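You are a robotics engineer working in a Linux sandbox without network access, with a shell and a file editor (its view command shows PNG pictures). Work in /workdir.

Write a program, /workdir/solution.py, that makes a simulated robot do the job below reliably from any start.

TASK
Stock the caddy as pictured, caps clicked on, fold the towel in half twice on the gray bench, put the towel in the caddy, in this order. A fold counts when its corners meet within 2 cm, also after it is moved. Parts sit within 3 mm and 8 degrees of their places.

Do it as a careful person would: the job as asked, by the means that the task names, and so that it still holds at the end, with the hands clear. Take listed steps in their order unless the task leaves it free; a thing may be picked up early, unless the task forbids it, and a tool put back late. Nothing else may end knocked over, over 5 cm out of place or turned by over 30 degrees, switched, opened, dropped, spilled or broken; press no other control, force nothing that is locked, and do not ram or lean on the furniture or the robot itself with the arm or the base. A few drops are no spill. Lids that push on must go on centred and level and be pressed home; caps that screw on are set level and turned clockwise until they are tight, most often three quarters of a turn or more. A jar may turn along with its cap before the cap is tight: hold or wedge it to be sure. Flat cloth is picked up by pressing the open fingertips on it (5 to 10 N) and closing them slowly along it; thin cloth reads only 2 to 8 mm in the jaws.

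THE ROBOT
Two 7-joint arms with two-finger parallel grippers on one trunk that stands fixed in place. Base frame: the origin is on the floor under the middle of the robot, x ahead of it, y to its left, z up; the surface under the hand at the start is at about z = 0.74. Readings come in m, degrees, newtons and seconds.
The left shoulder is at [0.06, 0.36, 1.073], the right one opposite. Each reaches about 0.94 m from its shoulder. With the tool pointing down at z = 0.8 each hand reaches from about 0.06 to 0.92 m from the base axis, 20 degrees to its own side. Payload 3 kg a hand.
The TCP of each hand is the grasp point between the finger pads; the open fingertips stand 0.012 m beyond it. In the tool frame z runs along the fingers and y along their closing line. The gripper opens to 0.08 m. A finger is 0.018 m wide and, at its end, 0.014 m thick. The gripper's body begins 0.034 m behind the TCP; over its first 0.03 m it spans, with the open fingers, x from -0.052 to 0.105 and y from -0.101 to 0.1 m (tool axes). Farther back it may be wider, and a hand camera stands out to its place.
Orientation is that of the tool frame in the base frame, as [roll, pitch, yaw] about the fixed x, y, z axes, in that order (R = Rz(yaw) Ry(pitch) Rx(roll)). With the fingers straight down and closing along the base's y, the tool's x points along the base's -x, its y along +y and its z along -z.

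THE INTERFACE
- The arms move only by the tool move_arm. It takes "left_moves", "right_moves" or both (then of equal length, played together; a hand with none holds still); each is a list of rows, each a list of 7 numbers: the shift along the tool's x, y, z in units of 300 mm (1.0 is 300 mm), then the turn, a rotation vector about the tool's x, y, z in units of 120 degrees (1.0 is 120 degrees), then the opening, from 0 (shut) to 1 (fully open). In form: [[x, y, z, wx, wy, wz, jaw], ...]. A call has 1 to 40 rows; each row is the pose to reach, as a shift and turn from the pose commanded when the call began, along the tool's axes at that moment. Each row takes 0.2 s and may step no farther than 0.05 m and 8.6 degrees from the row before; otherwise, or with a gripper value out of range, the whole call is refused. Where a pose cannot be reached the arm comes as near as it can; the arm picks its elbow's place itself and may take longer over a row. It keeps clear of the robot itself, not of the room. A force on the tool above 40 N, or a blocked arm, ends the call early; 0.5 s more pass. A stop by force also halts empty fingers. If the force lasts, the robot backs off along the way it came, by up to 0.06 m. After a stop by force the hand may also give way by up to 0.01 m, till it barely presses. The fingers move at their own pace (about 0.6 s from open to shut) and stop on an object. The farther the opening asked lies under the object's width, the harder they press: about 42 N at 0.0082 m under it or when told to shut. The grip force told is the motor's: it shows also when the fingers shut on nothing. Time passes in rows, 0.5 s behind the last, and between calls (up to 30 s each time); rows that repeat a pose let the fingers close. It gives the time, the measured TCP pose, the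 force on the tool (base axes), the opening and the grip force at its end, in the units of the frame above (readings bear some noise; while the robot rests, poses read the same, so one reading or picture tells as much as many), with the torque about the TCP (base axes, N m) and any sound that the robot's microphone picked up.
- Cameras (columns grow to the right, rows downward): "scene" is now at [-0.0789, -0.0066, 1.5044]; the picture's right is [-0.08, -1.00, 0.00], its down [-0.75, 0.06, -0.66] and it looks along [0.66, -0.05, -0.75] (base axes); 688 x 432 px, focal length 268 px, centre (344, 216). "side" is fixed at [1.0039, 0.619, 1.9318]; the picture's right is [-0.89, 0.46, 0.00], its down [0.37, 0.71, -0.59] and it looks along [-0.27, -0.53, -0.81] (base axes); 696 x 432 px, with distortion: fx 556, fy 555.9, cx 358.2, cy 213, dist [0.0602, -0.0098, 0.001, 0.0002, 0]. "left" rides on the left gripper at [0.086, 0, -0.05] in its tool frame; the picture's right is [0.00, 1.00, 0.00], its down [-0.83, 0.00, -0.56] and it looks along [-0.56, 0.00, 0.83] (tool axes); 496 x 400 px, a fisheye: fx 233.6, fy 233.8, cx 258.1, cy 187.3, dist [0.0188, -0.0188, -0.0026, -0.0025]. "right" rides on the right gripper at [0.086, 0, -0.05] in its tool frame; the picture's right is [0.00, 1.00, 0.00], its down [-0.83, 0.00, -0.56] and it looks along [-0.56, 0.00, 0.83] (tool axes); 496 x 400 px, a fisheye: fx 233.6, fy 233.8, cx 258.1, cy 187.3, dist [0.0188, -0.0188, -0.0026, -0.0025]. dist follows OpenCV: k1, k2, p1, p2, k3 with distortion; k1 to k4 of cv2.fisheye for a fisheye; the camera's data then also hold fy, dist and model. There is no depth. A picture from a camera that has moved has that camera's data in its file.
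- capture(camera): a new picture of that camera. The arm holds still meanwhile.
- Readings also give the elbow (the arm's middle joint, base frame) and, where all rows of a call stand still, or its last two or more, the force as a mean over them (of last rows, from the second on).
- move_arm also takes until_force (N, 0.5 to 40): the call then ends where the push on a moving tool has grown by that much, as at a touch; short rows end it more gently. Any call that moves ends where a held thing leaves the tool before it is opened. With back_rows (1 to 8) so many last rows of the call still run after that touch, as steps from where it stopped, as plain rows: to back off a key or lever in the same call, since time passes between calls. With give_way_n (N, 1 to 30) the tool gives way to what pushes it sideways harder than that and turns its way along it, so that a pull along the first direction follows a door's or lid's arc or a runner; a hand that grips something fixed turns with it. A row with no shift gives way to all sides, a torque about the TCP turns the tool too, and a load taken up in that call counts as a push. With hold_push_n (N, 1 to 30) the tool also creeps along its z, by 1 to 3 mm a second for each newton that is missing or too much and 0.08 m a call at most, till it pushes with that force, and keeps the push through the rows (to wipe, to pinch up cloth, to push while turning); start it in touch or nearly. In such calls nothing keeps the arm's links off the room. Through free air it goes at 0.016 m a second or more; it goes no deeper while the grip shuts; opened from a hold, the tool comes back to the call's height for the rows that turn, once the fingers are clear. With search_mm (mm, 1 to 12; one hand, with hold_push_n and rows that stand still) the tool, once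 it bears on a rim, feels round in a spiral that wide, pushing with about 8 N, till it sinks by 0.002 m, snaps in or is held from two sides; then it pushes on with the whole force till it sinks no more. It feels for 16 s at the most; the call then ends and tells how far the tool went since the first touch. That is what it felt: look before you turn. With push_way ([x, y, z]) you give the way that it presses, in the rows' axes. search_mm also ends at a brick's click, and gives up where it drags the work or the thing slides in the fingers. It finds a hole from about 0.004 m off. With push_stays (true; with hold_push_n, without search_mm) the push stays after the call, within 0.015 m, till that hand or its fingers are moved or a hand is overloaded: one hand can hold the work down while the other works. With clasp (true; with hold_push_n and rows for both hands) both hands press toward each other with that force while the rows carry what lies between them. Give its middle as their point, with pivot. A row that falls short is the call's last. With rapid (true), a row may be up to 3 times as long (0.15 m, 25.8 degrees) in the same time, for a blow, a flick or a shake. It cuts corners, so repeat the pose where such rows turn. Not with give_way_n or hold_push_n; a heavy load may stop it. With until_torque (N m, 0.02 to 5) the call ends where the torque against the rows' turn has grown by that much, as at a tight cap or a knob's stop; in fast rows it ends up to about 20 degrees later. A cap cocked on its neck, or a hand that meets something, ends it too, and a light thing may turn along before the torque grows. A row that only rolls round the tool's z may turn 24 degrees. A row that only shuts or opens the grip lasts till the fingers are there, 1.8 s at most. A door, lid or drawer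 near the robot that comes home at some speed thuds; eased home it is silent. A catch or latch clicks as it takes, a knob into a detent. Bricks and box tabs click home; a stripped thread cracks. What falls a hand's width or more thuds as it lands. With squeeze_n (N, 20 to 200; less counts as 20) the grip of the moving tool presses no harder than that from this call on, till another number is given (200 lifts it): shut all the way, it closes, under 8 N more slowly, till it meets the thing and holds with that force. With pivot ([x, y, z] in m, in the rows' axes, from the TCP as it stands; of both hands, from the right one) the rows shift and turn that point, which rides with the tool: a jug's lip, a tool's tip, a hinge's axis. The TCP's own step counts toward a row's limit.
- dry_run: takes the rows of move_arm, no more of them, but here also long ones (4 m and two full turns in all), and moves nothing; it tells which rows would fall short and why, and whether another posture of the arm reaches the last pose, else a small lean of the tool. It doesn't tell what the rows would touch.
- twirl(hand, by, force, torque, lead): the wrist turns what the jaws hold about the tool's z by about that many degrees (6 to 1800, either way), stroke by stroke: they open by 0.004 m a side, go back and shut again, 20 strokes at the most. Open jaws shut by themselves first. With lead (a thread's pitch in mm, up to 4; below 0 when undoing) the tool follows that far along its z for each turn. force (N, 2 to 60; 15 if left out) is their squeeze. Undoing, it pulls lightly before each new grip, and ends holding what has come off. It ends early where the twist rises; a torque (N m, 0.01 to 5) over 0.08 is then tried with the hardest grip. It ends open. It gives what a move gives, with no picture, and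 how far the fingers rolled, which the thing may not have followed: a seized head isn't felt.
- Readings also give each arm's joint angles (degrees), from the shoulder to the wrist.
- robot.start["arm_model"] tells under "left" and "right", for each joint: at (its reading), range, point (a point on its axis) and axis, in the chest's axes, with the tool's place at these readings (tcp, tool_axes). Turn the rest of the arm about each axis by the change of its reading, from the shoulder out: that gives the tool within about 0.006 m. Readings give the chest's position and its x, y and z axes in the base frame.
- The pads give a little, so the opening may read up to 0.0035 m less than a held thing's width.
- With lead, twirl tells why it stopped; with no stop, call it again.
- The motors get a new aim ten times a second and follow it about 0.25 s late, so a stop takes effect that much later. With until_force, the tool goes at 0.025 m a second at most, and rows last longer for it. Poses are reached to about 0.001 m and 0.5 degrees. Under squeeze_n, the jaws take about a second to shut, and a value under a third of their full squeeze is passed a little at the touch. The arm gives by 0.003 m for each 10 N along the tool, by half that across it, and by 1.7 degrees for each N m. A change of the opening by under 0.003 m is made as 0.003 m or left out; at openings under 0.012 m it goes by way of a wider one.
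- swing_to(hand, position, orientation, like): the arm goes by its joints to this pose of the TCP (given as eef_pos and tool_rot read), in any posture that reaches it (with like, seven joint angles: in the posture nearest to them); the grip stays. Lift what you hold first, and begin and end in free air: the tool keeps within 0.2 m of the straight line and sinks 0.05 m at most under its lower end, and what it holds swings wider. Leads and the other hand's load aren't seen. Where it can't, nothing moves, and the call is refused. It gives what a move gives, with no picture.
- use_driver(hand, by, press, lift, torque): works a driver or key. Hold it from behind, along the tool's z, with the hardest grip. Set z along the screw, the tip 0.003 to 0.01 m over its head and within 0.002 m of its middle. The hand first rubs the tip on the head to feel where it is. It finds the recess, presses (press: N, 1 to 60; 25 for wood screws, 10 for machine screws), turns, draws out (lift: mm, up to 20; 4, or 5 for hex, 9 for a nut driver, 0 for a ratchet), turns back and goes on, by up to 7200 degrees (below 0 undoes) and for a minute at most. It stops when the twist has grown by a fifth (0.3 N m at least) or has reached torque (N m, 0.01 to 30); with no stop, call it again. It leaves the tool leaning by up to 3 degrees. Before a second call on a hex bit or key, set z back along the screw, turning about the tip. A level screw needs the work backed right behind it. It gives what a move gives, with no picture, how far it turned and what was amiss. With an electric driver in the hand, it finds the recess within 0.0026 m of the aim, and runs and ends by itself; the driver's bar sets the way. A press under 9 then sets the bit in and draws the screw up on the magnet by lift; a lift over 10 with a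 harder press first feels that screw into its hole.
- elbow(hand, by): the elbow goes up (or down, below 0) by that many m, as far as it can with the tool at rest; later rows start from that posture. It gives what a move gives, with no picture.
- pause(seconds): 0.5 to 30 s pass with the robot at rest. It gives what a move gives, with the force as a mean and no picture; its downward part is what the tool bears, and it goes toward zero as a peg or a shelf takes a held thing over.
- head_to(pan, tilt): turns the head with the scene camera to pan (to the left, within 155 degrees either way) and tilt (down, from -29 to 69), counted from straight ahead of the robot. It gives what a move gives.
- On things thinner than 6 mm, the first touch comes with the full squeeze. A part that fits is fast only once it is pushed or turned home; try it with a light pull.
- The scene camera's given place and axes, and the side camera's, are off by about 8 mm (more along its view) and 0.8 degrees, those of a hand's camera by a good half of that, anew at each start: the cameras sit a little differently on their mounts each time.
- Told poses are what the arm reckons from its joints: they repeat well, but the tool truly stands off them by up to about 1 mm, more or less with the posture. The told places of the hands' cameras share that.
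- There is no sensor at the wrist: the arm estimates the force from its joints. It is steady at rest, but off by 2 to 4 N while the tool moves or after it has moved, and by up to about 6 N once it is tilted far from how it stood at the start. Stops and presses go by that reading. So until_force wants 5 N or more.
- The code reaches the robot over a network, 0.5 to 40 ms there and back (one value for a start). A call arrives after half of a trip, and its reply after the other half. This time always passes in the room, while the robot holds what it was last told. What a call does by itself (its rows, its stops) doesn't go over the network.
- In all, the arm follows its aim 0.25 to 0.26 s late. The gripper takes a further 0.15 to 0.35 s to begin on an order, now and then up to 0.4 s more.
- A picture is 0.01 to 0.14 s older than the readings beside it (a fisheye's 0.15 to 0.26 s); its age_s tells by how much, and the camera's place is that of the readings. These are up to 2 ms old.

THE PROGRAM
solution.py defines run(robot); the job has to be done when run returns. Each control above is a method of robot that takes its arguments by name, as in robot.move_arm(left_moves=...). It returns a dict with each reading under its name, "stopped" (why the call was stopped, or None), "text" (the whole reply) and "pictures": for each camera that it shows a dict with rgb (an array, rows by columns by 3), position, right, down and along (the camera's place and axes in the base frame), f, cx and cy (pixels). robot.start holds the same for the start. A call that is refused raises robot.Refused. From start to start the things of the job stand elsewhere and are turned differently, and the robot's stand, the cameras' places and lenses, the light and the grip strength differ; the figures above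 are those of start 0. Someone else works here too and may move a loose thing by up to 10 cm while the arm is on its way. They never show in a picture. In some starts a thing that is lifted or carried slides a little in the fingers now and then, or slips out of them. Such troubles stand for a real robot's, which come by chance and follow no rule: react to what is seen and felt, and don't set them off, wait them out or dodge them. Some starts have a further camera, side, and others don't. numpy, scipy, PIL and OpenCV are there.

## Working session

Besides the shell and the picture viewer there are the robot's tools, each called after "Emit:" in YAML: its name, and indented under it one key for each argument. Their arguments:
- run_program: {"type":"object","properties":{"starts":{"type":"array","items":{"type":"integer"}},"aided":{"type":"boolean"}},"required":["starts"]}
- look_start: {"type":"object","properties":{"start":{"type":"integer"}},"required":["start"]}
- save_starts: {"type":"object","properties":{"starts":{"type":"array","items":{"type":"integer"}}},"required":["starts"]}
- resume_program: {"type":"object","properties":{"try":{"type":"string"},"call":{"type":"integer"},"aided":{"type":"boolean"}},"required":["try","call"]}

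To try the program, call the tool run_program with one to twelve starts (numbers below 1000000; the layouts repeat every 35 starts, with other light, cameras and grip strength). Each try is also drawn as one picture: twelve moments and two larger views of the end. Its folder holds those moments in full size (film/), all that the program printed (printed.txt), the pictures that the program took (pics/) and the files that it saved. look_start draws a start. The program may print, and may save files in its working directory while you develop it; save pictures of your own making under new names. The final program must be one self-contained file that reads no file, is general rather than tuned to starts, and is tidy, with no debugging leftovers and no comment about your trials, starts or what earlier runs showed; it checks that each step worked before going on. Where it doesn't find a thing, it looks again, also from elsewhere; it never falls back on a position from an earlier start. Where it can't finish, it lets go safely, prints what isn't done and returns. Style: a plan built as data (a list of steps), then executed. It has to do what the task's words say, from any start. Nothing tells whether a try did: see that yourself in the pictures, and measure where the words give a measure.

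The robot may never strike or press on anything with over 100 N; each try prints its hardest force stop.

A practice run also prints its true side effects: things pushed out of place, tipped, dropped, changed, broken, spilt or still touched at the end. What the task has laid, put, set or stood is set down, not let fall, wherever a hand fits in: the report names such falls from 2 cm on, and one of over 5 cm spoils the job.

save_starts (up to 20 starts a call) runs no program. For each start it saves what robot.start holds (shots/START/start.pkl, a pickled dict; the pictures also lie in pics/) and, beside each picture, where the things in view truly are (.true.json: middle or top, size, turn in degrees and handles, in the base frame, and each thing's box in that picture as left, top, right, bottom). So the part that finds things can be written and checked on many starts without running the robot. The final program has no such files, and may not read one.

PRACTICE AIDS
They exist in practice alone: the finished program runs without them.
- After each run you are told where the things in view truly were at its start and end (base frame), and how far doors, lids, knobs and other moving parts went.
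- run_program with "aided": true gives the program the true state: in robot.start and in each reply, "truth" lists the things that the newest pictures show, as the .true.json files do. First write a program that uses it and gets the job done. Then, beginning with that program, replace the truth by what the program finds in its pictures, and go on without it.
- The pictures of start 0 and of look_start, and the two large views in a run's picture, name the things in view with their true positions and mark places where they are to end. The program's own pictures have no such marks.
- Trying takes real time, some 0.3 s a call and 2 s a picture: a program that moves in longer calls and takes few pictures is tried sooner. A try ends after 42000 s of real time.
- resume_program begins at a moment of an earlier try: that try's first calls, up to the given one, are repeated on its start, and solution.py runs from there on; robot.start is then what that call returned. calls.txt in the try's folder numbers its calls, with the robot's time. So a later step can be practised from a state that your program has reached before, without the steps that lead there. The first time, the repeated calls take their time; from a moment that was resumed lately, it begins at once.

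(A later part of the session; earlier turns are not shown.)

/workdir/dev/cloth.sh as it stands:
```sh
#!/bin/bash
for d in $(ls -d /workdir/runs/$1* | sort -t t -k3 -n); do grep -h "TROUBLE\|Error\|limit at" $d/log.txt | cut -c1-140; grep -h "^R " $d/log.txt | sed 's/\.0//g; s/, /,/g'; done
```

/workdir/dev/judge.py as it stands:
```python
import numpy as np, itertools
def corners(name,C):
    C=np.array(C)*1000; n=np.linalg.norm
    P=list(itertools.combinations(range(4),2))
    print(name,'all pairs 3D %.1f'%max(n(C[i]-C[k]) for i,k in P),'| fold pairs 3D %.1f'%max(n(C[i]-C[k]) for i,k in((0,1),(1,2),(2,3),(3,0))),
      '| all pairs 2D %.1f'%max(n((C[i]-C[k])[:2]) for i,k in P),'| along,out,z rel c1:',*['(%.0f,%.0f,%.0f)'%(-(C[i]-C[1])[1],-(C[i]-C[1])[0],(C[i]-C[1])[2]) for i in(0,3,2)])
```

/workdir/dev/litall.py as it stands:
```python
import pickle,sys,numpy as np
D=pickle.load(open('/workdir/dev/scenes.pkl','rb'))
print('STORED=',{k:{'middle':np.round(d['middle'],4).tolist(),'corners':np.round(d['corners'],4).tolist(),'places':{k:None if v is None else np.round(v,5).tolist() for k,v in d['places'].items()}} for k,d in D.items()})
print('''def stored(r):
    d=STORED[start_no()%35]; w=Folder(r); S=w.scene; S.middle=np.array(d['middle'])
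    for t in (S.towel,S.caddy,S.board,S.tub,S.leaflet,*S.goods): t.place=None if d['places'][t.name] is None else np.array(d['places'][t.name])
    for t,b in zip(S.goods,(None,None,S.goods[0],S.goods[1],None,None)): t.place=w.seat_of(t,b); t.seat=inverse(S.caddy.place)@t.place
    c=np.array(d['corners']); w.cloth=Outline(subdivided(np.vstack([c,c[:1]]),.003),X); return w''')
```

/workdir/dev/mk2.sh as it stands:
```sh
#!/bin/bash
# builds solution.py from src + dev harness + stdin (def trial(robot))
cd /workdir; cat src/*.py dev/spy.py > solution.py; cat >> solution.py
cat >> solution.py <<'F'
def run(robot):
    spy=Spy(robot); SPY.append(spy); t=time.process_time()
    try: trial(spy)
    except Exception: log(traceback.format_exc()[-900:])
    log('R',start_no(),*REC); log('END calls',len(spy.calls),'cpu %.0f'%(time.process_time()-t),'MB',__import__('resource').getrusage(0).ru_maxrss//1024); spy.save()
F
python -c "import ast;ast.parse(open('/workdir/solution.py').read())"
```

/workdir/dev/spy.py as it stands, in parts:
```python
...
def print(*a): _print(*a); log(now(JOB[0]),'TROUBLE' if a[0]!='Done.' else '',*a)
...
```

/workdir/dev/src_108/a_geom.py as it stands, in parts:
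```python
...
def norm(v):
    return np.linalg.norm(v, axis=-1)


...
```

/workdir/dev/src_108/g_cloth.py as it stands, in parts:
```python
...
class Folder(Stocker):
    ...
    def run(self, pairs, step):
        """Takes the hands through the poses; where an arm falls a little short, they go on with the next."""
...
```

```bash
cd /workdir && bash dev/cloth.sh 104 | grep "^R " | cut -c1-700; cat dev/full.sh; grep -n "def note_" -A45 dev/spy.py | head -90
```

```text
R 1202 strip[-30,100]@-5 f1[-9,-0 -11,3] pinch[b6,2 w8.7,3.9] creep-4 mid[b-3,2 w3.3,3.6] held[b-3,2 w3.3,3.6] open[b-3,2 3,7 -14,6 -11,3 z20,4 M23] swept[b-3,2 -4,6 -14,6 -11,3 z14,4 M16] slid[-3,6 -13,6 -11,4 z14,4 M16] iron[-5,6 -13,6 -10,3 z12,4 M15] iron[-6,6 -12,6 -10,3 z10,4 M14] grip w4.2 in w4.2 rel[2,5 -2,3 -4,-0 z9,10 M11] END[3,2 -4,1 -7,-2 z11,4 M15] iron[3,1 -4,0 -7,-2 z10,4 M14] iron[1,2 -4,0 -7,-2 z9,4 M12]
R 1208 strip[0,80]@5 f1[-7,-2 -8,2] pinch[b6,-1 w8.3,3.5] creep-7 mid[b-6,-0 w4.8,3.5] held[b-6,-1 w4.8,3.5] open[b-6,-1 2,11 -7,4 -8,2 z17,5 M20] swept[b-6,-1 -2,11 -7,4 -8,2 z12,5 M16] slid[-2,11 -8,4 -8,2 z12,5 M16] iron[-3,11 -8,5 -9,2 z10,5 M15] iron[-4,11 -8,5 -8,3 z9,5 M15] grip w3.2 in w3.2 rel[5,9 4,0 -1,-2 z7,6 M12] END[5,8 3,-0 -4,-1 z7,5 M14] iron[5,8 2,-1 -4,-1 z7,5 M14] iron[5,8 3,-1 -4,-1 z7,5 M14]
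R 1214 strip[-10,120]@0 f1[-9,3 -10,6] pinch[b5,3 w8.1,4] creep-5 mid[b-5,4 w4.7,3.7] held[b-5,4 w4.7,3.7] open[b-5,5 7,8 -7,10 -9,6 z23,18 M27] swept[b-5,5 -5,8 -14,11 -9,6 z16,3 M19] slid[-7,8 -15,11 -10,6 z15,3 M19] iron[-8,9 -15,11 -10,6 z12,3 M19] iron[-10,10 -15,11 -9,6 z10,3 M19] grip w3.4 in w3.4 rel[-1,7 -8,5 -5,-3 z18,21 M23] END[-4,10 -13,10 -7,-1 z9,2 M17] iron[-4,9 -13,9 -7,-2 z9,2 M16] iron[-5,9 -13,9 -8,-2 z9,2 M16]
R 1219 strip[-60,20]@20 f1[-9,-2 -8,4] pinch[b5,2 w4,4] creep-5 mid[b-3,2 w3.8,3.8] held[b-3,2 w3.8,3.8] open[b-3,2 -0,1 -9,-8 -9,3 z17,7 M18] swept[b-3,2 -4,1 -9,-8 -9,3 z13,7 M14] slid[-4,1 -9,-7 -9,2 z13,7 M14] iron[-4,2 -9,-7 -9,2 z11,6 M13] iron[-7,2 -10,-7 -10,3 z8,5 M13] grip w3.4 in w3.2 rel[2,-3 -1,-9 -1,-0 z5,2 M10] END[4,-7 1,-13 -3,-1 z10,5 M14] iron[5,-6 3,-13 -3,-1 z10,5 M14] iron[3,-6 2,-13 -3,-1 z10,5 M14]
R 1220 strip[-70,0]@15 f1[-8,-1 -9,3] pinch[b1,4 w12.5,3.4] creep-5 mid[b-4,4 w12.5,3.2] held[b-4,4 w12.3,3.2] open[b-4,4 10,7 -8,3 -7,4 z23,4 M28] slid[3,7 -9,2 -8,3 z18,4 M20] iron[1,8 -9,2 -8,2 z15,4 M17] iron[-1,8 -9,2 -8,3 z12,3 M15] grip w4.2 in w4.2 rel[3,6 1,-2 -2,0 z6,8 M9] END[7,3 -0,-4 -5,-1 z13,4 M17] iron[6,4 -1,-3 -5,-1 z12,4 M16] iron[5,4 -0,-3 -5,-1 z11,4 M14]
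R 1226 strip[-30,80]@25 f1[-9,-1 -9,6] pinch[b2,4 w7.5,3.4] creep-5 mid[b-4,5 w6.2,3.4] held[b-4,5 w6,3.4] open[b-4,5 13,9 -13,6 -9,5 z22,3 M33] swept[b-4,5 -0,8 -13,6 -9,5 z17,3 M19] slid[-1,8 -14,5 -9,5 z17,3 M20] iron[-3,8 -14,5 -9,5 z14,3 M17] iron[-5,9 -14,5 -9,6 z11,3 M16] grip w3.4 in w3.4 rel[4,1 -6,-2 -6,-2 z8,10 M12] END[5,1 -8,-1 -6,-2 z13,4 M17] iron[4,2 -9,-1 -7,-2 z11,4 M15] iron[4,2 -8,0 -6,-2 z10,4 M14]
R 1233 strip[-20,20]@20 f1[-8,0 -9,4] pinch[b2,4 w6.1,4.1] creep-5 mid[b-4,5 w4.8,3.7] held[b-3,5 w4.8,3.7] open[b-3,5 5,3 -16,0 -9,3 z22,5 M27] slid[-7,3 -16,1 -8,4 z14,4 M17] iron[-8,3 -17,0 -9,4 z12,4 M17] iron[-10,3 -17,0 -9,4 z10,4 M17] grip w2.4 in w2.4 rel[-1,-0 -6,-6 -3,-2 z14,14 M16] END[-4,0 -11,-5 -8,-1 z10,4 M13] iron[-4,0 -11,-5 -8,-1 z10,4 M13] iron[-5,0 -11,-4 -7,0 z10,4 M12]
R 1240 strip[-30,80]@5 f1[-10,1 -11,1] pinch[b4,2 w4.1,4.1] creep-5 mid[b-5,4 w3.8,3.8] held[b-5,3 w3.8,3.8] open[b-4,5 11,10 -11,1 -9,2 z17,3 M28] swept[b-4,5 8,11 -11,1 -9,2 z13,3 M24] slid[7,10 -11,0 -9,2 z12,3 M22] iron[1,10 -12,0 -11,2 z10,3 M18] iron[-2,10 -12,0 -11,2 z9,3 M15] grip w3.2 in w3.2 rel[6,8 1,-2 -2,0 z1,5 M14] END[11,5 2,-4 -4,-1 z8,3 M18] iron[11,4 2,-5 -4,-2 z8,3 M18] iron[10,5 3,-4 -4,-1 z8,3 M17]
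R 1243 strip[0,80]@5 f1[-8,2 -11,5] pinch[b3,3 w7,7] creep4 mid[b-1,4 w5.1,3.2] held[b0,5 w5.1,3.2] open[b0,5 26,6 2,0 -4,8 z22,11 M36] swept[b0,5 4,8 -0,2 -4,8 z15,6 M18] slid[4,9 1,2 -4,8 z16,6 M19] iron[2,9 -2,5 -5,8 z13,4 M16] iron[2,9 -3,6 -5,7 z12,4 M15] grip w3.8 in w3.8 rel[6,5 0,0 -2,1 z5,5 M10] END[9,3 -0,-1 -3,2 z13,7 M16] iron[9,3 -0,-2 -3,1 z13,7 M16] iron[9,3 -0,-1 -3,1 z13,7 M16]
R 1246 strip[-40,20]@10 f1[-10,3 -11,4] pinch[b4,-1 w7.6,4.6] creep-7 mid[b-6,-0 w5.3,3.9] held[b-6,1 w5.3,3.9] open[b-6,1 11,11 -12,8 -11,4 z22,4 M31] swept[b-6,1 -0,11 -12,8 -11,4 z17,4 M20] slid[-0,11 -12,8 -11,4 z17,4 M20] iron[-3,11 -12,8 -11,3 z13,4 M17] iron[-6,11 -13,8 -11,4 z10,4 M16] grip w4.1 in w4.1 rel[-3,-4 -9,-8 -9,-4 z6,9 M15] END[1,-5 -9,-6 -10,-2 z13,4 M17] iron[2,-5 -9,-7 -10,-3 z12,4 M17] iron[1,-5 -9,-7 -10,-3 z10,4 M14]
R 1247 strip[0,80]@15 f1[-8,2 -11,3] pinch[b4,3 w7,3.2] creep-5 mid[b-5,4 w4.9,3.2] held[b-5,3 w4.9,3.2] open[b-4,4 13,7 -8,5 -10,5 z22,19 M31] slid[-4,7 -17,6 -10,4 z15,3 M18] iron[-6,7 -17,6 -9,5 z13,3 M18] iron[-8,6 -17,6 -10,4 z10,3 M18] grip w4 in w3.8 rel[-0,-2 -10,-5 -7,-3 z5,12 M16] END[3,-3 -12,-4 -8,-2 z11,4 M17] iron[4,-2 -12,-4 -8,-3 z10,4 M17] iron[3,-2 -12,-4 -8,-2 z7,3 M16]
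R 1282 strip[-10,80]@15 f1[-8,-0 -11,3] pinch[b6,3 w12.4,4.6] creep-8 mid[b-8,3 w11.5,3.8] held[b-8,3 w11.5,3.8] open[b-8,3 11,7 -11,5 -9,4 z23,4 M30] slid[1,8 -11,4 -10,3 z17,4 M19] iron[-2,8 -11,4 -10,3 z13,4 M16] iron[-4,9 -12,5 -11,3 z10,4 M14] grip w4.2 in w4.2 rel[1,2 -6,-3 -7,-3 z6,9 M11] END[4,0 -8,-2 -8,-3 z11,4 M16] iron[4,0 -8,-2 -8,-3 z11,4 M16] iron[3,1 -8,-2 -8,-2 z10,4 M15]
/workdir/dev/mk2.sh <<'F'
def trial(r): _run(r)
F
92:def note_(j,tag):
93-    if not SPY[0].truth: return
94-    w=','.join('%.1f'%(j.body.width(h)*1000) for h in HANDS if j.body.width(h)<.02)
95-    if tag in SKIP: return REC.append(tag+' w'+w)
96-    C=corners_true()
97-    if C is None: return REC.append(tag+'?')
98-    u=j.cloth.along; e=right_of(u); d=lambda i:'%.0f,%.0f'%((C[i]-C[1])@u*1000,(C[i]-C[1])@e*1000)
99-    if tag[0]=='=': REF[:]=[C[1]]; return
100-    b='b%.0f,%.0f '%((C[1]-REF[0])@u*1000,(C[1]-REF[0])@e*1000) if tag in('pinch','held','open','swept','mid') else ''
101-    if tag in('pinch','held','mid'): return REC.append('%s[%sw%s]'%(tag,b,w))
102-    mx=max(norm(C[i]-C[k]) for i,k in itertools.combinations(range(4),2))
103-    REC.append('%s[%s%s %s %s z%.0f,%.0f M%.0f]'%(tag,b,d(0),d(3),d(2),*((C[[0,3],2]-C[1,2])*1000),mx*1000))
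104-SKIP={'grip','in'}
105-Folder.note_=note_
106-def saw(j,c,h=0):
107-    t=[t for t in SPY[0].truth or [] if t['name']=='towel']; s=''
108-    if t:
109-        C=np.array(t[0]['own_corners']); s=' '.join('%.0f,%.0f'%tuple((p-C[norm(C-p).argmin()])[:2]*1000) for p in c.corners if norm(C-p).min()<.03)
110-    log(now(j),'  towel',mm(norm(np.roll(c.corners,-1,0)-c.corners)),'misfit %.0f'%(1000*min(c.misfit(z) for z in(SHEET,STRIP,PACKET))),'dir %.0f'%bearing(c.along),s)
111-after(Folder,'see_towel',saw)
112-after(Folder,'strip_place',lambda j,r:REC.append('strip%s@%.0f'%(mm((r[0]-j.scene.middle)[:2]),bearing(r[1]))))
113-after(Folder,'creep',lambda j,r,*a:REC.append('creep%.0f'%(r*1000)))
114-def f1(j,r):
115-    if not SPY[0].truth: return
116-    C=corners_true(); u=j.cloth.along; e=right_of(u); REC.append('f1[%s]'%' '.join('%.0f,%.0f'%((C[a]-C[b])@u*1000,(C[a]-C[b])@e*1000) for a,b in((3,0),(2,1))))
117-after(Folder,'fold_once',f1)
118-PLAN=[(w,getattr(Folder,f.__name__ if f.__name__!='g' else f.real),*a) for w,f,*a in PLAN]
119-LAY={22:(.47,-.27),32:(.47,-.22),8:(.47,-.17),28:(.47,-.17),13:(.47,-.12),18:(.47,-.12),33:(.47,-.07),12:(.52,-.27),24:(.52,-.27),1:(.52,-.22),6:(.52,-.22),16:(.52,-.22),31:(.52,-.22),17:(.52,-.12),21:(.52,-.07),30:(.52,-.07),23:(.57,-.27),25:(.57,-.27),4:(.57,-.22),19:(.57,-.22),26:(.57,-.22),27:(.57,-.22),2:(.57,-.17),5:(.57,-.17),9:(.57,-.17),10:(.57,-.17),14:(.57,-.17),20:(.57,-.07),7:(.62,-.12),11:(.62,-.12),15:(.62,-.12),3:(.67,-.17),34:(.67,-.17),0:(.67,-.12),29:(.67,-.07)}
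120-def resumed(r,no,first):
121-    w=Folder(r); S=w.scene; S.middle=np.array([*LAY[no%35],BENCH]); S.towel.place=pose(S.middle+.001*Z,UPRIGHT)
122-    S.caddy.place=pose(S.middle+(-.018,-.33,.012),UPRIGHT)
123-    for t,b in zip(S.goods,(None,None,S.goods[0],S.goods[1],None,None)):
124-        t.place=w.seat_of(t,b); t.seat=inverse(S.caddy.place)@t.place
125-    for h in HANDS: w.body.rise(h,.93)
126-    w.survey(); k=[s[0] for s in PLAN].index(first)
127-    undone=list(itertools.dropwhile(lambda step:carry_out(w,*step),PLAN[k:])); print('Not done' if undone else 'Done.')
```

```bash
cd /workdir && cat dev/bay.sh; cat dev/mk2.sh; head -30 dev/t_flap.py; sed -n 127,160p dev/spy.py; for r in 098 099 100 101 102 103; do for d in runs/${r}_*; do echo "== $d"; sed -n '/^def trial/,$p' $d/solution.py | head -14 | cut -c1-200; grep -h "^R " $d/log.txt | cut -c1-420; done; done 2>/dev/null | head -90; tail -32 runs/110_start1296/calls.txt | tr '\n' ';'
```

```text
#!/bin/bash
(python dev/litall.py; cat <<'E'
def begin(r):
    w=stored(r); S=w.scene
    for h in HANDS: w.body.rise(h,.93)
    w.cloth=None; w.survey()
    bay=w.bay()[0]; c=bay+np.insert(rectangle(.17,.17),2,0,1)
    w.cloth=Outline(subdivided(c,.003),-Y); w.see_towel(.012); w.note_('END'); return w
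E
cat) | dev/mk2.sh
#!/bin/bash
# builds solution.py from src + dev harness + stdin (def trial(robot))
cd /workdir; cat src/*.py dev/spy.py > solution.py; cat >> solution.py
cat >> solution.py <<'F'
def run(robot):
    spy=Spy(robot); SPY.append(spy); t=time.process_time()
    try: trial(spy)
    except Exception: log(traceback.format_exc()[-900:])
    log('R',start_no(),*REC); log('END calls',len(spy.calls),'cpu %.0f'%(time.process_time()-t),'MB',__import__('resource').getrusage(0).ru_maxrss//1024); spy.save()
F
python -c "import ast;ast.parse(open('/workdir/solution.py').read())"
exec(open('/workdir/dev/lib.py').read())
import glob,re
ref=open('src/g_cloth.py').read(); key=ref[ref.index('def second_fold'):ref.index('class Folder')]
D=[]
for d in sorted(glob.glob('runs/*')):
    try: s=open(d+'/solution.py').read(); l=[x for x in open(d+'/log.txt') if x.startswith('R ')][0]
    except Exception: continue
    if 'def second_fold' not in s: continue
    k=s[s.index('def second_fold'):s.index('class Folder')]
    same=k[k.index('"carry"'):k.index('"leave"')]==key[key.index('"carry"'):key.index('"leave"')] and '0.054 * along + 0.007' in k
    m=re.search(r'held\[b(\S+) w(\S+)\] open\[b\S+ (\S+) (\S+) (\S+) z(\S+) M\d+\] swept\[b(\S+) (\S+) (\S+) (\S+) z(\S+) M(\d+)',l)
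    if not(m and same): continue
    C=pickle.load(open(d+'/calls.pkl','rb'))
    ip=[i for i,c in enumerate(C) if c[1].get('hold_push_n')==10 and 'left_moves' in c[1] and 'right_moves' in c[1]][-1]
    ic=next(i for i in range(ip,len(C)) if C[i][0]=='capture'); r=C[ic-1][2]
    T=lambda r,h='right':pose(r[h+'_eef_pos'],Rotation.from_euler('xyz',r[h+'_tool_rot'],degrees=True).as_matrix())
    t=[t for t in C[ic][2].get('truth') or [] if t['name']=='towel']
    if not t: continue
    ih=next(i for i in range(ic,len(C)) if C[i][0]=='move_arm')
    ib=[i for i in range(ip) if C[i][0]=='capture' and any(x['name']=='towel' for x in C[i][2].get('truth') or [])][-1]
    before=[x for x in C[ib][2]['truth'] if x['name']=='towel'][0]['own_corners']
    f=lambda s:[float(x) for x in s.split(',')]
    D.append(dict(run=d[5:].replace('_start','/'),tool=T(r),C=np.array(t[0]['own_corners']),pic=C[ic][2]['pictures']['right'],w=f(m[2]),held=T(C[ih][2]),pinch=T(C[ip][2]),before=np.array(before),
      open0=f(m[3]),open3=f(m[4]),openz=f(m[6]),s0=f(m[8]),s3=f(m[9]),s2=f(m[10]),sz=f(m[11])))
pickle.dump(D,open('dev/flap.pkl','wb')); print(len(D))
    undone=list(itertools.dropwhile(lambda step:carry_out(w,*step),PLAN[k:])); print('Not done' if undone else 'Done.')
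== runs/098_start1246
== runs/099_start1246
== runs/100_start1268
def trial(r):
    w=stored(r); S=w.scene
    for h in HANDS: w.body.rise(h,.93)
    w.cloth=None; w.survey()
    bay=w.bay()[0]; c=bay+np.insert(rectangle(.17,.17),2,0,1)
    w.cloth=Outline(subdivided(c,.003),-Y); w.see_towel(.012); w.note_('END')
    carry_out(w,*PLAN[-1])
def run(robot):
    spy=Spy(robot); SPY.append(spy); t=time.process_time()
    try: trial(spy)
    except Exception: log(traceback.format_exc()[-900:])
    log('R',start_no(),*REC); log('END calls',len(spy.calls),'cpu %.0f'%(time.process_time()-t),'MB',__import__('resource').getrusage(0).ru_maxrss//1024); spy.save()
R 1268 END[7,5 -9,-1 -6,-1 z15,3 M21] iron[7,5 -9,-1 -6,-1 z14,3 M20] iron[5,5 -8,-2 -6,-1 z12,3 M17] flap[5,5 -8,-2 -6,-2 z12,4 M17]
== runs/101_start1268
def trial(r):
    w=begin(r); corner,along=w.cloth.corners[0],w.cloth.along; out=right_of(along); floor=w.bay()[0][2]
    spot=lambda a,i,h:over(corner+a*along-i*out,floor+h,-out)
    def pic(n):
        w.go({'right':over(corner+.03*along-.03*out,floor+.06,-along)},OPEN); w.body.rest()
        p=r.capture(camera='right')['pictures']['right']; cv2.imwrite('c%d.png'%n,cv2.resize(np.asarray(p['rgb'])[60:300,110:410,::-1],None,fx=2,fy=2,interpolation=cv2.INTER_CUBIC))
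    pic(0)
    w.go({'right':spot(.11,.025,.045)},0)
    for low in .0195,.018,.0165:
        w.run([{'right':spot(a,.025,h)} for a,h in((.11,.045),(.1,low),(.05,low))],.012); log(low,w.body.force('right'))
        w.run([{'right':spot(a,.025,h)} for a,h in((0,low),(0,.045))],.012); w.note_('iron')
    pic(1)
def run(robot):
    spy=Spy(robot); SPY.append(spy); t=time.process_time()
R 1268 END[7,5 -9,-1 -6,-1 z15,3 M21] iron[2,4 -8,-3 -6,-2 z13,3 M16] iron[-41,-1 -2,4 -1,2 z18,3 M45] iron[-47,-21 -2,4 -1,3 z-7,4 M53]
== runs/102_start1268
def trial(r):
    w=begin(r); b=w.body; corner,along=w.cloth.corners[0],w.cloth.along; out=right_of(along); floor=w.bay()[0][2]
    spot=lambda a,i,h:over(corner+a*along-i*out,floor+h,-out,1.0*along)
    def pic(n):
        w.go({'right':over(corner+.03*along-.03*out,floor+.06,-along)},OPEN); w.body.rest()
        p=r.capture(camera='right')['pictures']['right']; cv2.imwrite('c%d.png'%n,cv2.resize(np.asarray(p['rgb'])[60:300,110:410,::-1],None,fx=2,fy=2,interpolation=cv2.INTER_CUBIC))
    for k in range(2):
      for pin in .14,.078:
        w.press('right',spot(pin,.02,.04),5.5,0,3); t=b.tcp('right'); way=t[:3,1]*np.sign(-along@t[:3,1]); log(pin,mm(t[2,3]-floor),b.force('right'))
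        jaws=[*np.linspace(0,OPEN,11)[1:],OPEN,OPEN]
        b.play({'right':[shifted(t,way*j/2) for j in [0]+jaws[:-1]]},jaws); log(b.force('right'),b.width('right'))
        b.shift(['right'],.03*Z,step=.015); w.note_('iron'); log(corners_true()[1])
      pic(k)
def run(robot):
R 1268 END[7,5 -9,-1 -6,-1 z15,3 M21] iron[7,6 -8,-1 -6,-1 z15,3 M20] iron[4,6 -8,-1 -6,-1 z11,4 M16] iron[2,7 0,3 0,1 z12,4 M14] iron[-9,12 -2,7 -2,1 z25,2 M29]
== runs/103_start1268
def trial(r):
    w=begin(r); b=w.body; corner,along=w.cloth.corners[0],w.cloth.along; out=right_of(along); floor=w.bay()[0][2]
    def pic(n):
        w.go({'right':over(corner+.03*along-.03*out,floor+.06,-along)},OPEN); w.body.rest()
        p=r.capture(camera='right')['pictures']['right']; cv2.imwrite('c%d.png'%n,cv2.resize(np.asarray(p['rgb'])[60:300,110:410,::-1],None,fx=2,fy=2,interpolation=cv2.INTER_CUBIC))
    def astride(pin,jaw,rise):
        lean=np.degrees(rise/(jaw+.014)); t=over(pin,pin[2],-out,lean*along); back=t[:3,1]*np.sign(along@t[:3,1])
        return shifted(t,-back*(jaw/2+.014)-.012*t[:3,2])
    for k,(ahead,rise) in enumerate(((.095,.002),(.095,.0013),(.14,.0013),(.095,.0013))):
        pin=at_height(corner+ahead*along-.02*out,floor+.03); first=astride(pin,.01,rise)
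        w.press('right',first,7,.01,3); pin[2]+=b.tcp('right')[2,3]-first[2,3]; log(mm(pin[2]-floor),b.force('right'))
        jaws=[*np.linspace(.01,OPEN,11)[1:],OPEN,OPEN]
        b.play({'right':[astride(pin,j,rise) for j in [.01]+jaws[:-1]]},jaws); log(b.force('right'),b.width('right'))
        b.shift(['right'],.03*Z,step=.015); w.note_('iron'); log(corners_true()[1])
R 1268 END[7,5 -9,-1 -6,-1 z15,3 M21] iron[4,5 -9,-2 -7,-1 z11,4 M16] iron[4,5 -9,-1 -7,-1 z10,4 M16] iron[3,5 -9,-1 -7,-1 z11,3 M16] iron[3,5 -9,-1 -7,-1 z10,4 M15]
391 696.8 s pause;392 696.8 s capture;393 702.3 s move_arm;394 705.9 s move_arm;395 707.0 s move_arm;396 709.9 s move_arm;397 711.5 s move_arm;398 713.8 s move_arm;399 714.8 s pause;400 714.8 s capture;401 718.7 s move_arm;402 719.8 s pause;403 719.8 s capture;404 725.1 s move_arm;405 728.4 s move_arm;406 729.5 s move_arm;407 732.5 s move_arm;408 733.6 s move_arm;409 738.6 s move_arm;410 740.4 s swing_to;411 741.1 s move_arm;412 747.5 s move_arm;413 750.7 s move_arm;414 751.8 s move_arm;415 754.7 s move_arm;416 755.9 s move_arm;417 761.4 s move_arm;418 762.4 s pause;419 762.4 s capture;420 766.5 s move_arm;421 767.5 s pause;422 767.5 s capture;
```

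```bash
cd /workdir && cat > /tmp/fit.py <<'E'
import numpy as np, itertools, re, subprocess, io, contextlib
S={}
for f in('/tmp/j108.py','/tmp/j109.py'):
    g={}
    with contextlib.redirect_stdout(io.StringIO()): exec(open(f).read(),g)
    for k,C in g['D'].items():
        C=np.array(C)*1000; d=C-C[1]; S[k]=np.c_[-d[:,1],-d[:,0],d[:,2]]
for l in subprocess.run('bash dev/cloth.sh 104',shell=True,capture_output=True,text=True).stdout.split('\n'):
    if l.startswith('R '):
        v=[float(x) for x in re.findall(r'-?\d+',l[l.rindex('iron['):])]
        S[int(l.split()[1])]=np.array([[v[0],v[1],v[6]],[0,0,0],[v[4],v[5],1.2],[v[2],v[3],v[7]]])
A=np.array(list(S.values())); print(len(A)); np.set_printoptions(precision=1,suppress=True,linewidth=150)
print(A.mean(0),A.std(0),sep='\n')
rng=np.random.default_rng(0); F=A.reshape(len(A),-1); G=rng.multivariate_normal(F.mean(0),np.cov(F.T),200000).reshape(-1,4,3)
P=list(itertools.combinations(range(4),2))
for name,dim,pairs in(('all3D',3,P),('all2D',2,P),('fold3D',3,[(0,1),(1,2),(2,3),(3,0)])):
    print(name,'rows: along -3..2, cols: out -3..2')
    T=[]
    for a in range(-3,3):
        row=[]
        for o in range(-3,3):
            H=G.copy(); H[:,[0,3],:2]+=(a,o)
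            row.append(100*np.mean(np.max([np.linalg.norm((H[:,i]-H[:,k])[:,:dim],axis=1) for i,k in pairs],0)>20))
        T.append(row)
    print(np.array(T))
LAY={22:(.47,-.27),32:(.47,-.22),8:(.47,-.17),28:(.47,-.17),13:(.47,-.12),18:(.47,-.12),33:(.47,-.07),12:(.52,-.27),24:(.52,-.27),1:(.52,-.22),6:(.52,-.22),16:(.52,-.22),31:(.52,-.22),17:(.52,-.12),21:(.52,-.07),30:(.52,-.07),23:(.57,-.27),25:(.57,-.27),4:(.57,-.22),19:(.57,-.22),26:(.57,-.22),27:(.57,-.22),2:(.57,-.17),5:(.57,-.17),9:(.57,-.17),10:(.57,-.17),14:(.57,-.17),20:(.57,-.07),7:(.62,-.12),11:(.62,-.12),15:(.62,-.12),3:(.67,-.17),34:(.67,-.17),0:(.67,-.12),29:(.67,-.07)}
for m in range(35):
    ks=[k for k in S if k%35==m]
    if len(ks)>1: print(m,[(k,S[k][0,:2].round().tolist(),S[k][3,:2].round().tolist()) for k in ks])
E
python /tmp/fit.py
```

```text
47
[[ 2.1  0.9  9.4]
 [ 0.   0.   0. ]
 [-6.2 -1.9  1.2]
 [-5.1 -4.   3.8]]
[[4.1 4.7 1.3]
 [0.  0.  0. ]
 [2.3 1.4 0.4]
 [5.7 5.6 0.8]]
all3D rows: along -3..2, cols: out -3..2
[[6.2 5.1 4.5 4.2 4.2 4.5]
 [4.9 4.  3.6 3.4 3.5 3.9]
 [4.2 3.5 3.2 3.1 3.3 3.9]
 [4.  3.5 3.2 3.3 3.7 4.4]
 [4.5 4.  3.9 4.1 4.7 5.6]
 [5.7 5.3 5.3 5.7 6.5 7.7]]
all2D rows: along -3..2, cols: out -3..2
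[[5.2 4.3 3.7 3.4 3.4 3.5]
 [4.  3.2 2.8 2.6 2.6 2.8]
 [3.2 2.6 2.2 2.1 2.2 2.4]
 [2.8 2.2 2.  1.9 2.1 2.4]
 [2.7 2.3 2.1 2.1 2.3 2.8]
 [3.1 2.7 2.6 2.7 3.  3.6]]
fold3D rows: along -3..2, cols: out -3..2
[[0.9 0.7 0.6 0.6 0.6 0.7]
 [0.9 0.7 0.6 0.6 0.6 0.7]
 [1.  0.8 0.6 0.6 0.6 0.7]
 [1.  0.8 0.7 0.7 0.7 0.8]
 [1.2 0.9 0.8 0.8 0.8 0.9]
 [1.4 1.1 1.  0.9 1.  1.1]]
1 [(1296, [9.0, 8.0], [-7.0, 3.0]), (1226, [4.0, 2.0], [-8.0, 0.0])]
8 [(1303, [-0.0, 3.0], [-11.0, 2.0]), (1233, [-5.0, 0.0], [-11.0, -4.0])]
12 [(1272, [-3.0, -7.0], [-12.0, -6.0]), (1202, [1.0, 2.0], [-4.0, 0.0])]
15 [(1275, [4.0, -1.0], [2.0, -9.0]), (1240, [10.0, 5.0], [3.0, -4.0])]
18 [(1278, [5.0, 2.0], [1.0, -5.0]), (1208, [5.0, 8.0], [3.0, -1.0]), (1243, [9.0, 3.0], [-0.0, -1.0])]
21 [(1281, [7.0, -8.0], [2.0, -13.0]), (1246, [1.0, -5.0], [-9.0, -7.0])]
22 [(1317, [4.0, -2.0], [1.0, -15.0]), (1247, [3.0, -2.0], [-12.0, -4.0]), (1282, [3.0, 1.0], [-8.0, -2.0])]
24 [(1284, [2.0, -3.0], [-2.0, -13.0]), (1214, [-5.0, 9.0], [-13.0, 9.0])]
29 [(1289, [4.0, -7.0], [1.0, -15.0]), (1219, [3.0, -6.0], [2.0, -13.0])]
30 [(1290, [-1.0, -1.0], [-5.0, -8.0]), (1220, [5.0, 4.0], [-0.0, -3.0])]
```

```bash
cd /workdir && ls runs/101_start1268 runs/103_start1268; ls runs/110_start1296/pics | tail -4; python - <<'E'
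import cv2,glob,numpy as np
ims=[cv2.imread('runs/101_start1268/c0.png')]
for s in(1296,1300):
    f=sorted(glob.glob(f'runs/110_start{s}/pics/*right.png'))[-2]
    im=cv2.imread(f); print(f,im.shape)
    ims.append(cv2.resize(im[60:300,110:410],None,fx=2,fy=2,interpolation=cv2.INTER_CUBIC))
cv2.imwrite('dev/a.png',np.hstack(ims))
E
```

```text
runs/101_start1268:
c0.png
c1.png
calls.pkl
calls.txt
film
film.png
log.txt
pics
printed.txt
solution.py

runs/103_start1268:
c1.png
c3.png
calls.pkl
calls.txt
film
film.png
log.txt
pics
printed.txt
solution.py
469_right.json
469_right.png
473_right.json
473_right.png
runs/110_start1296/pics/469_right.png (400, 496, 3)
runs/110_start1300/pics/553_right.png (400, 496, 3)
```

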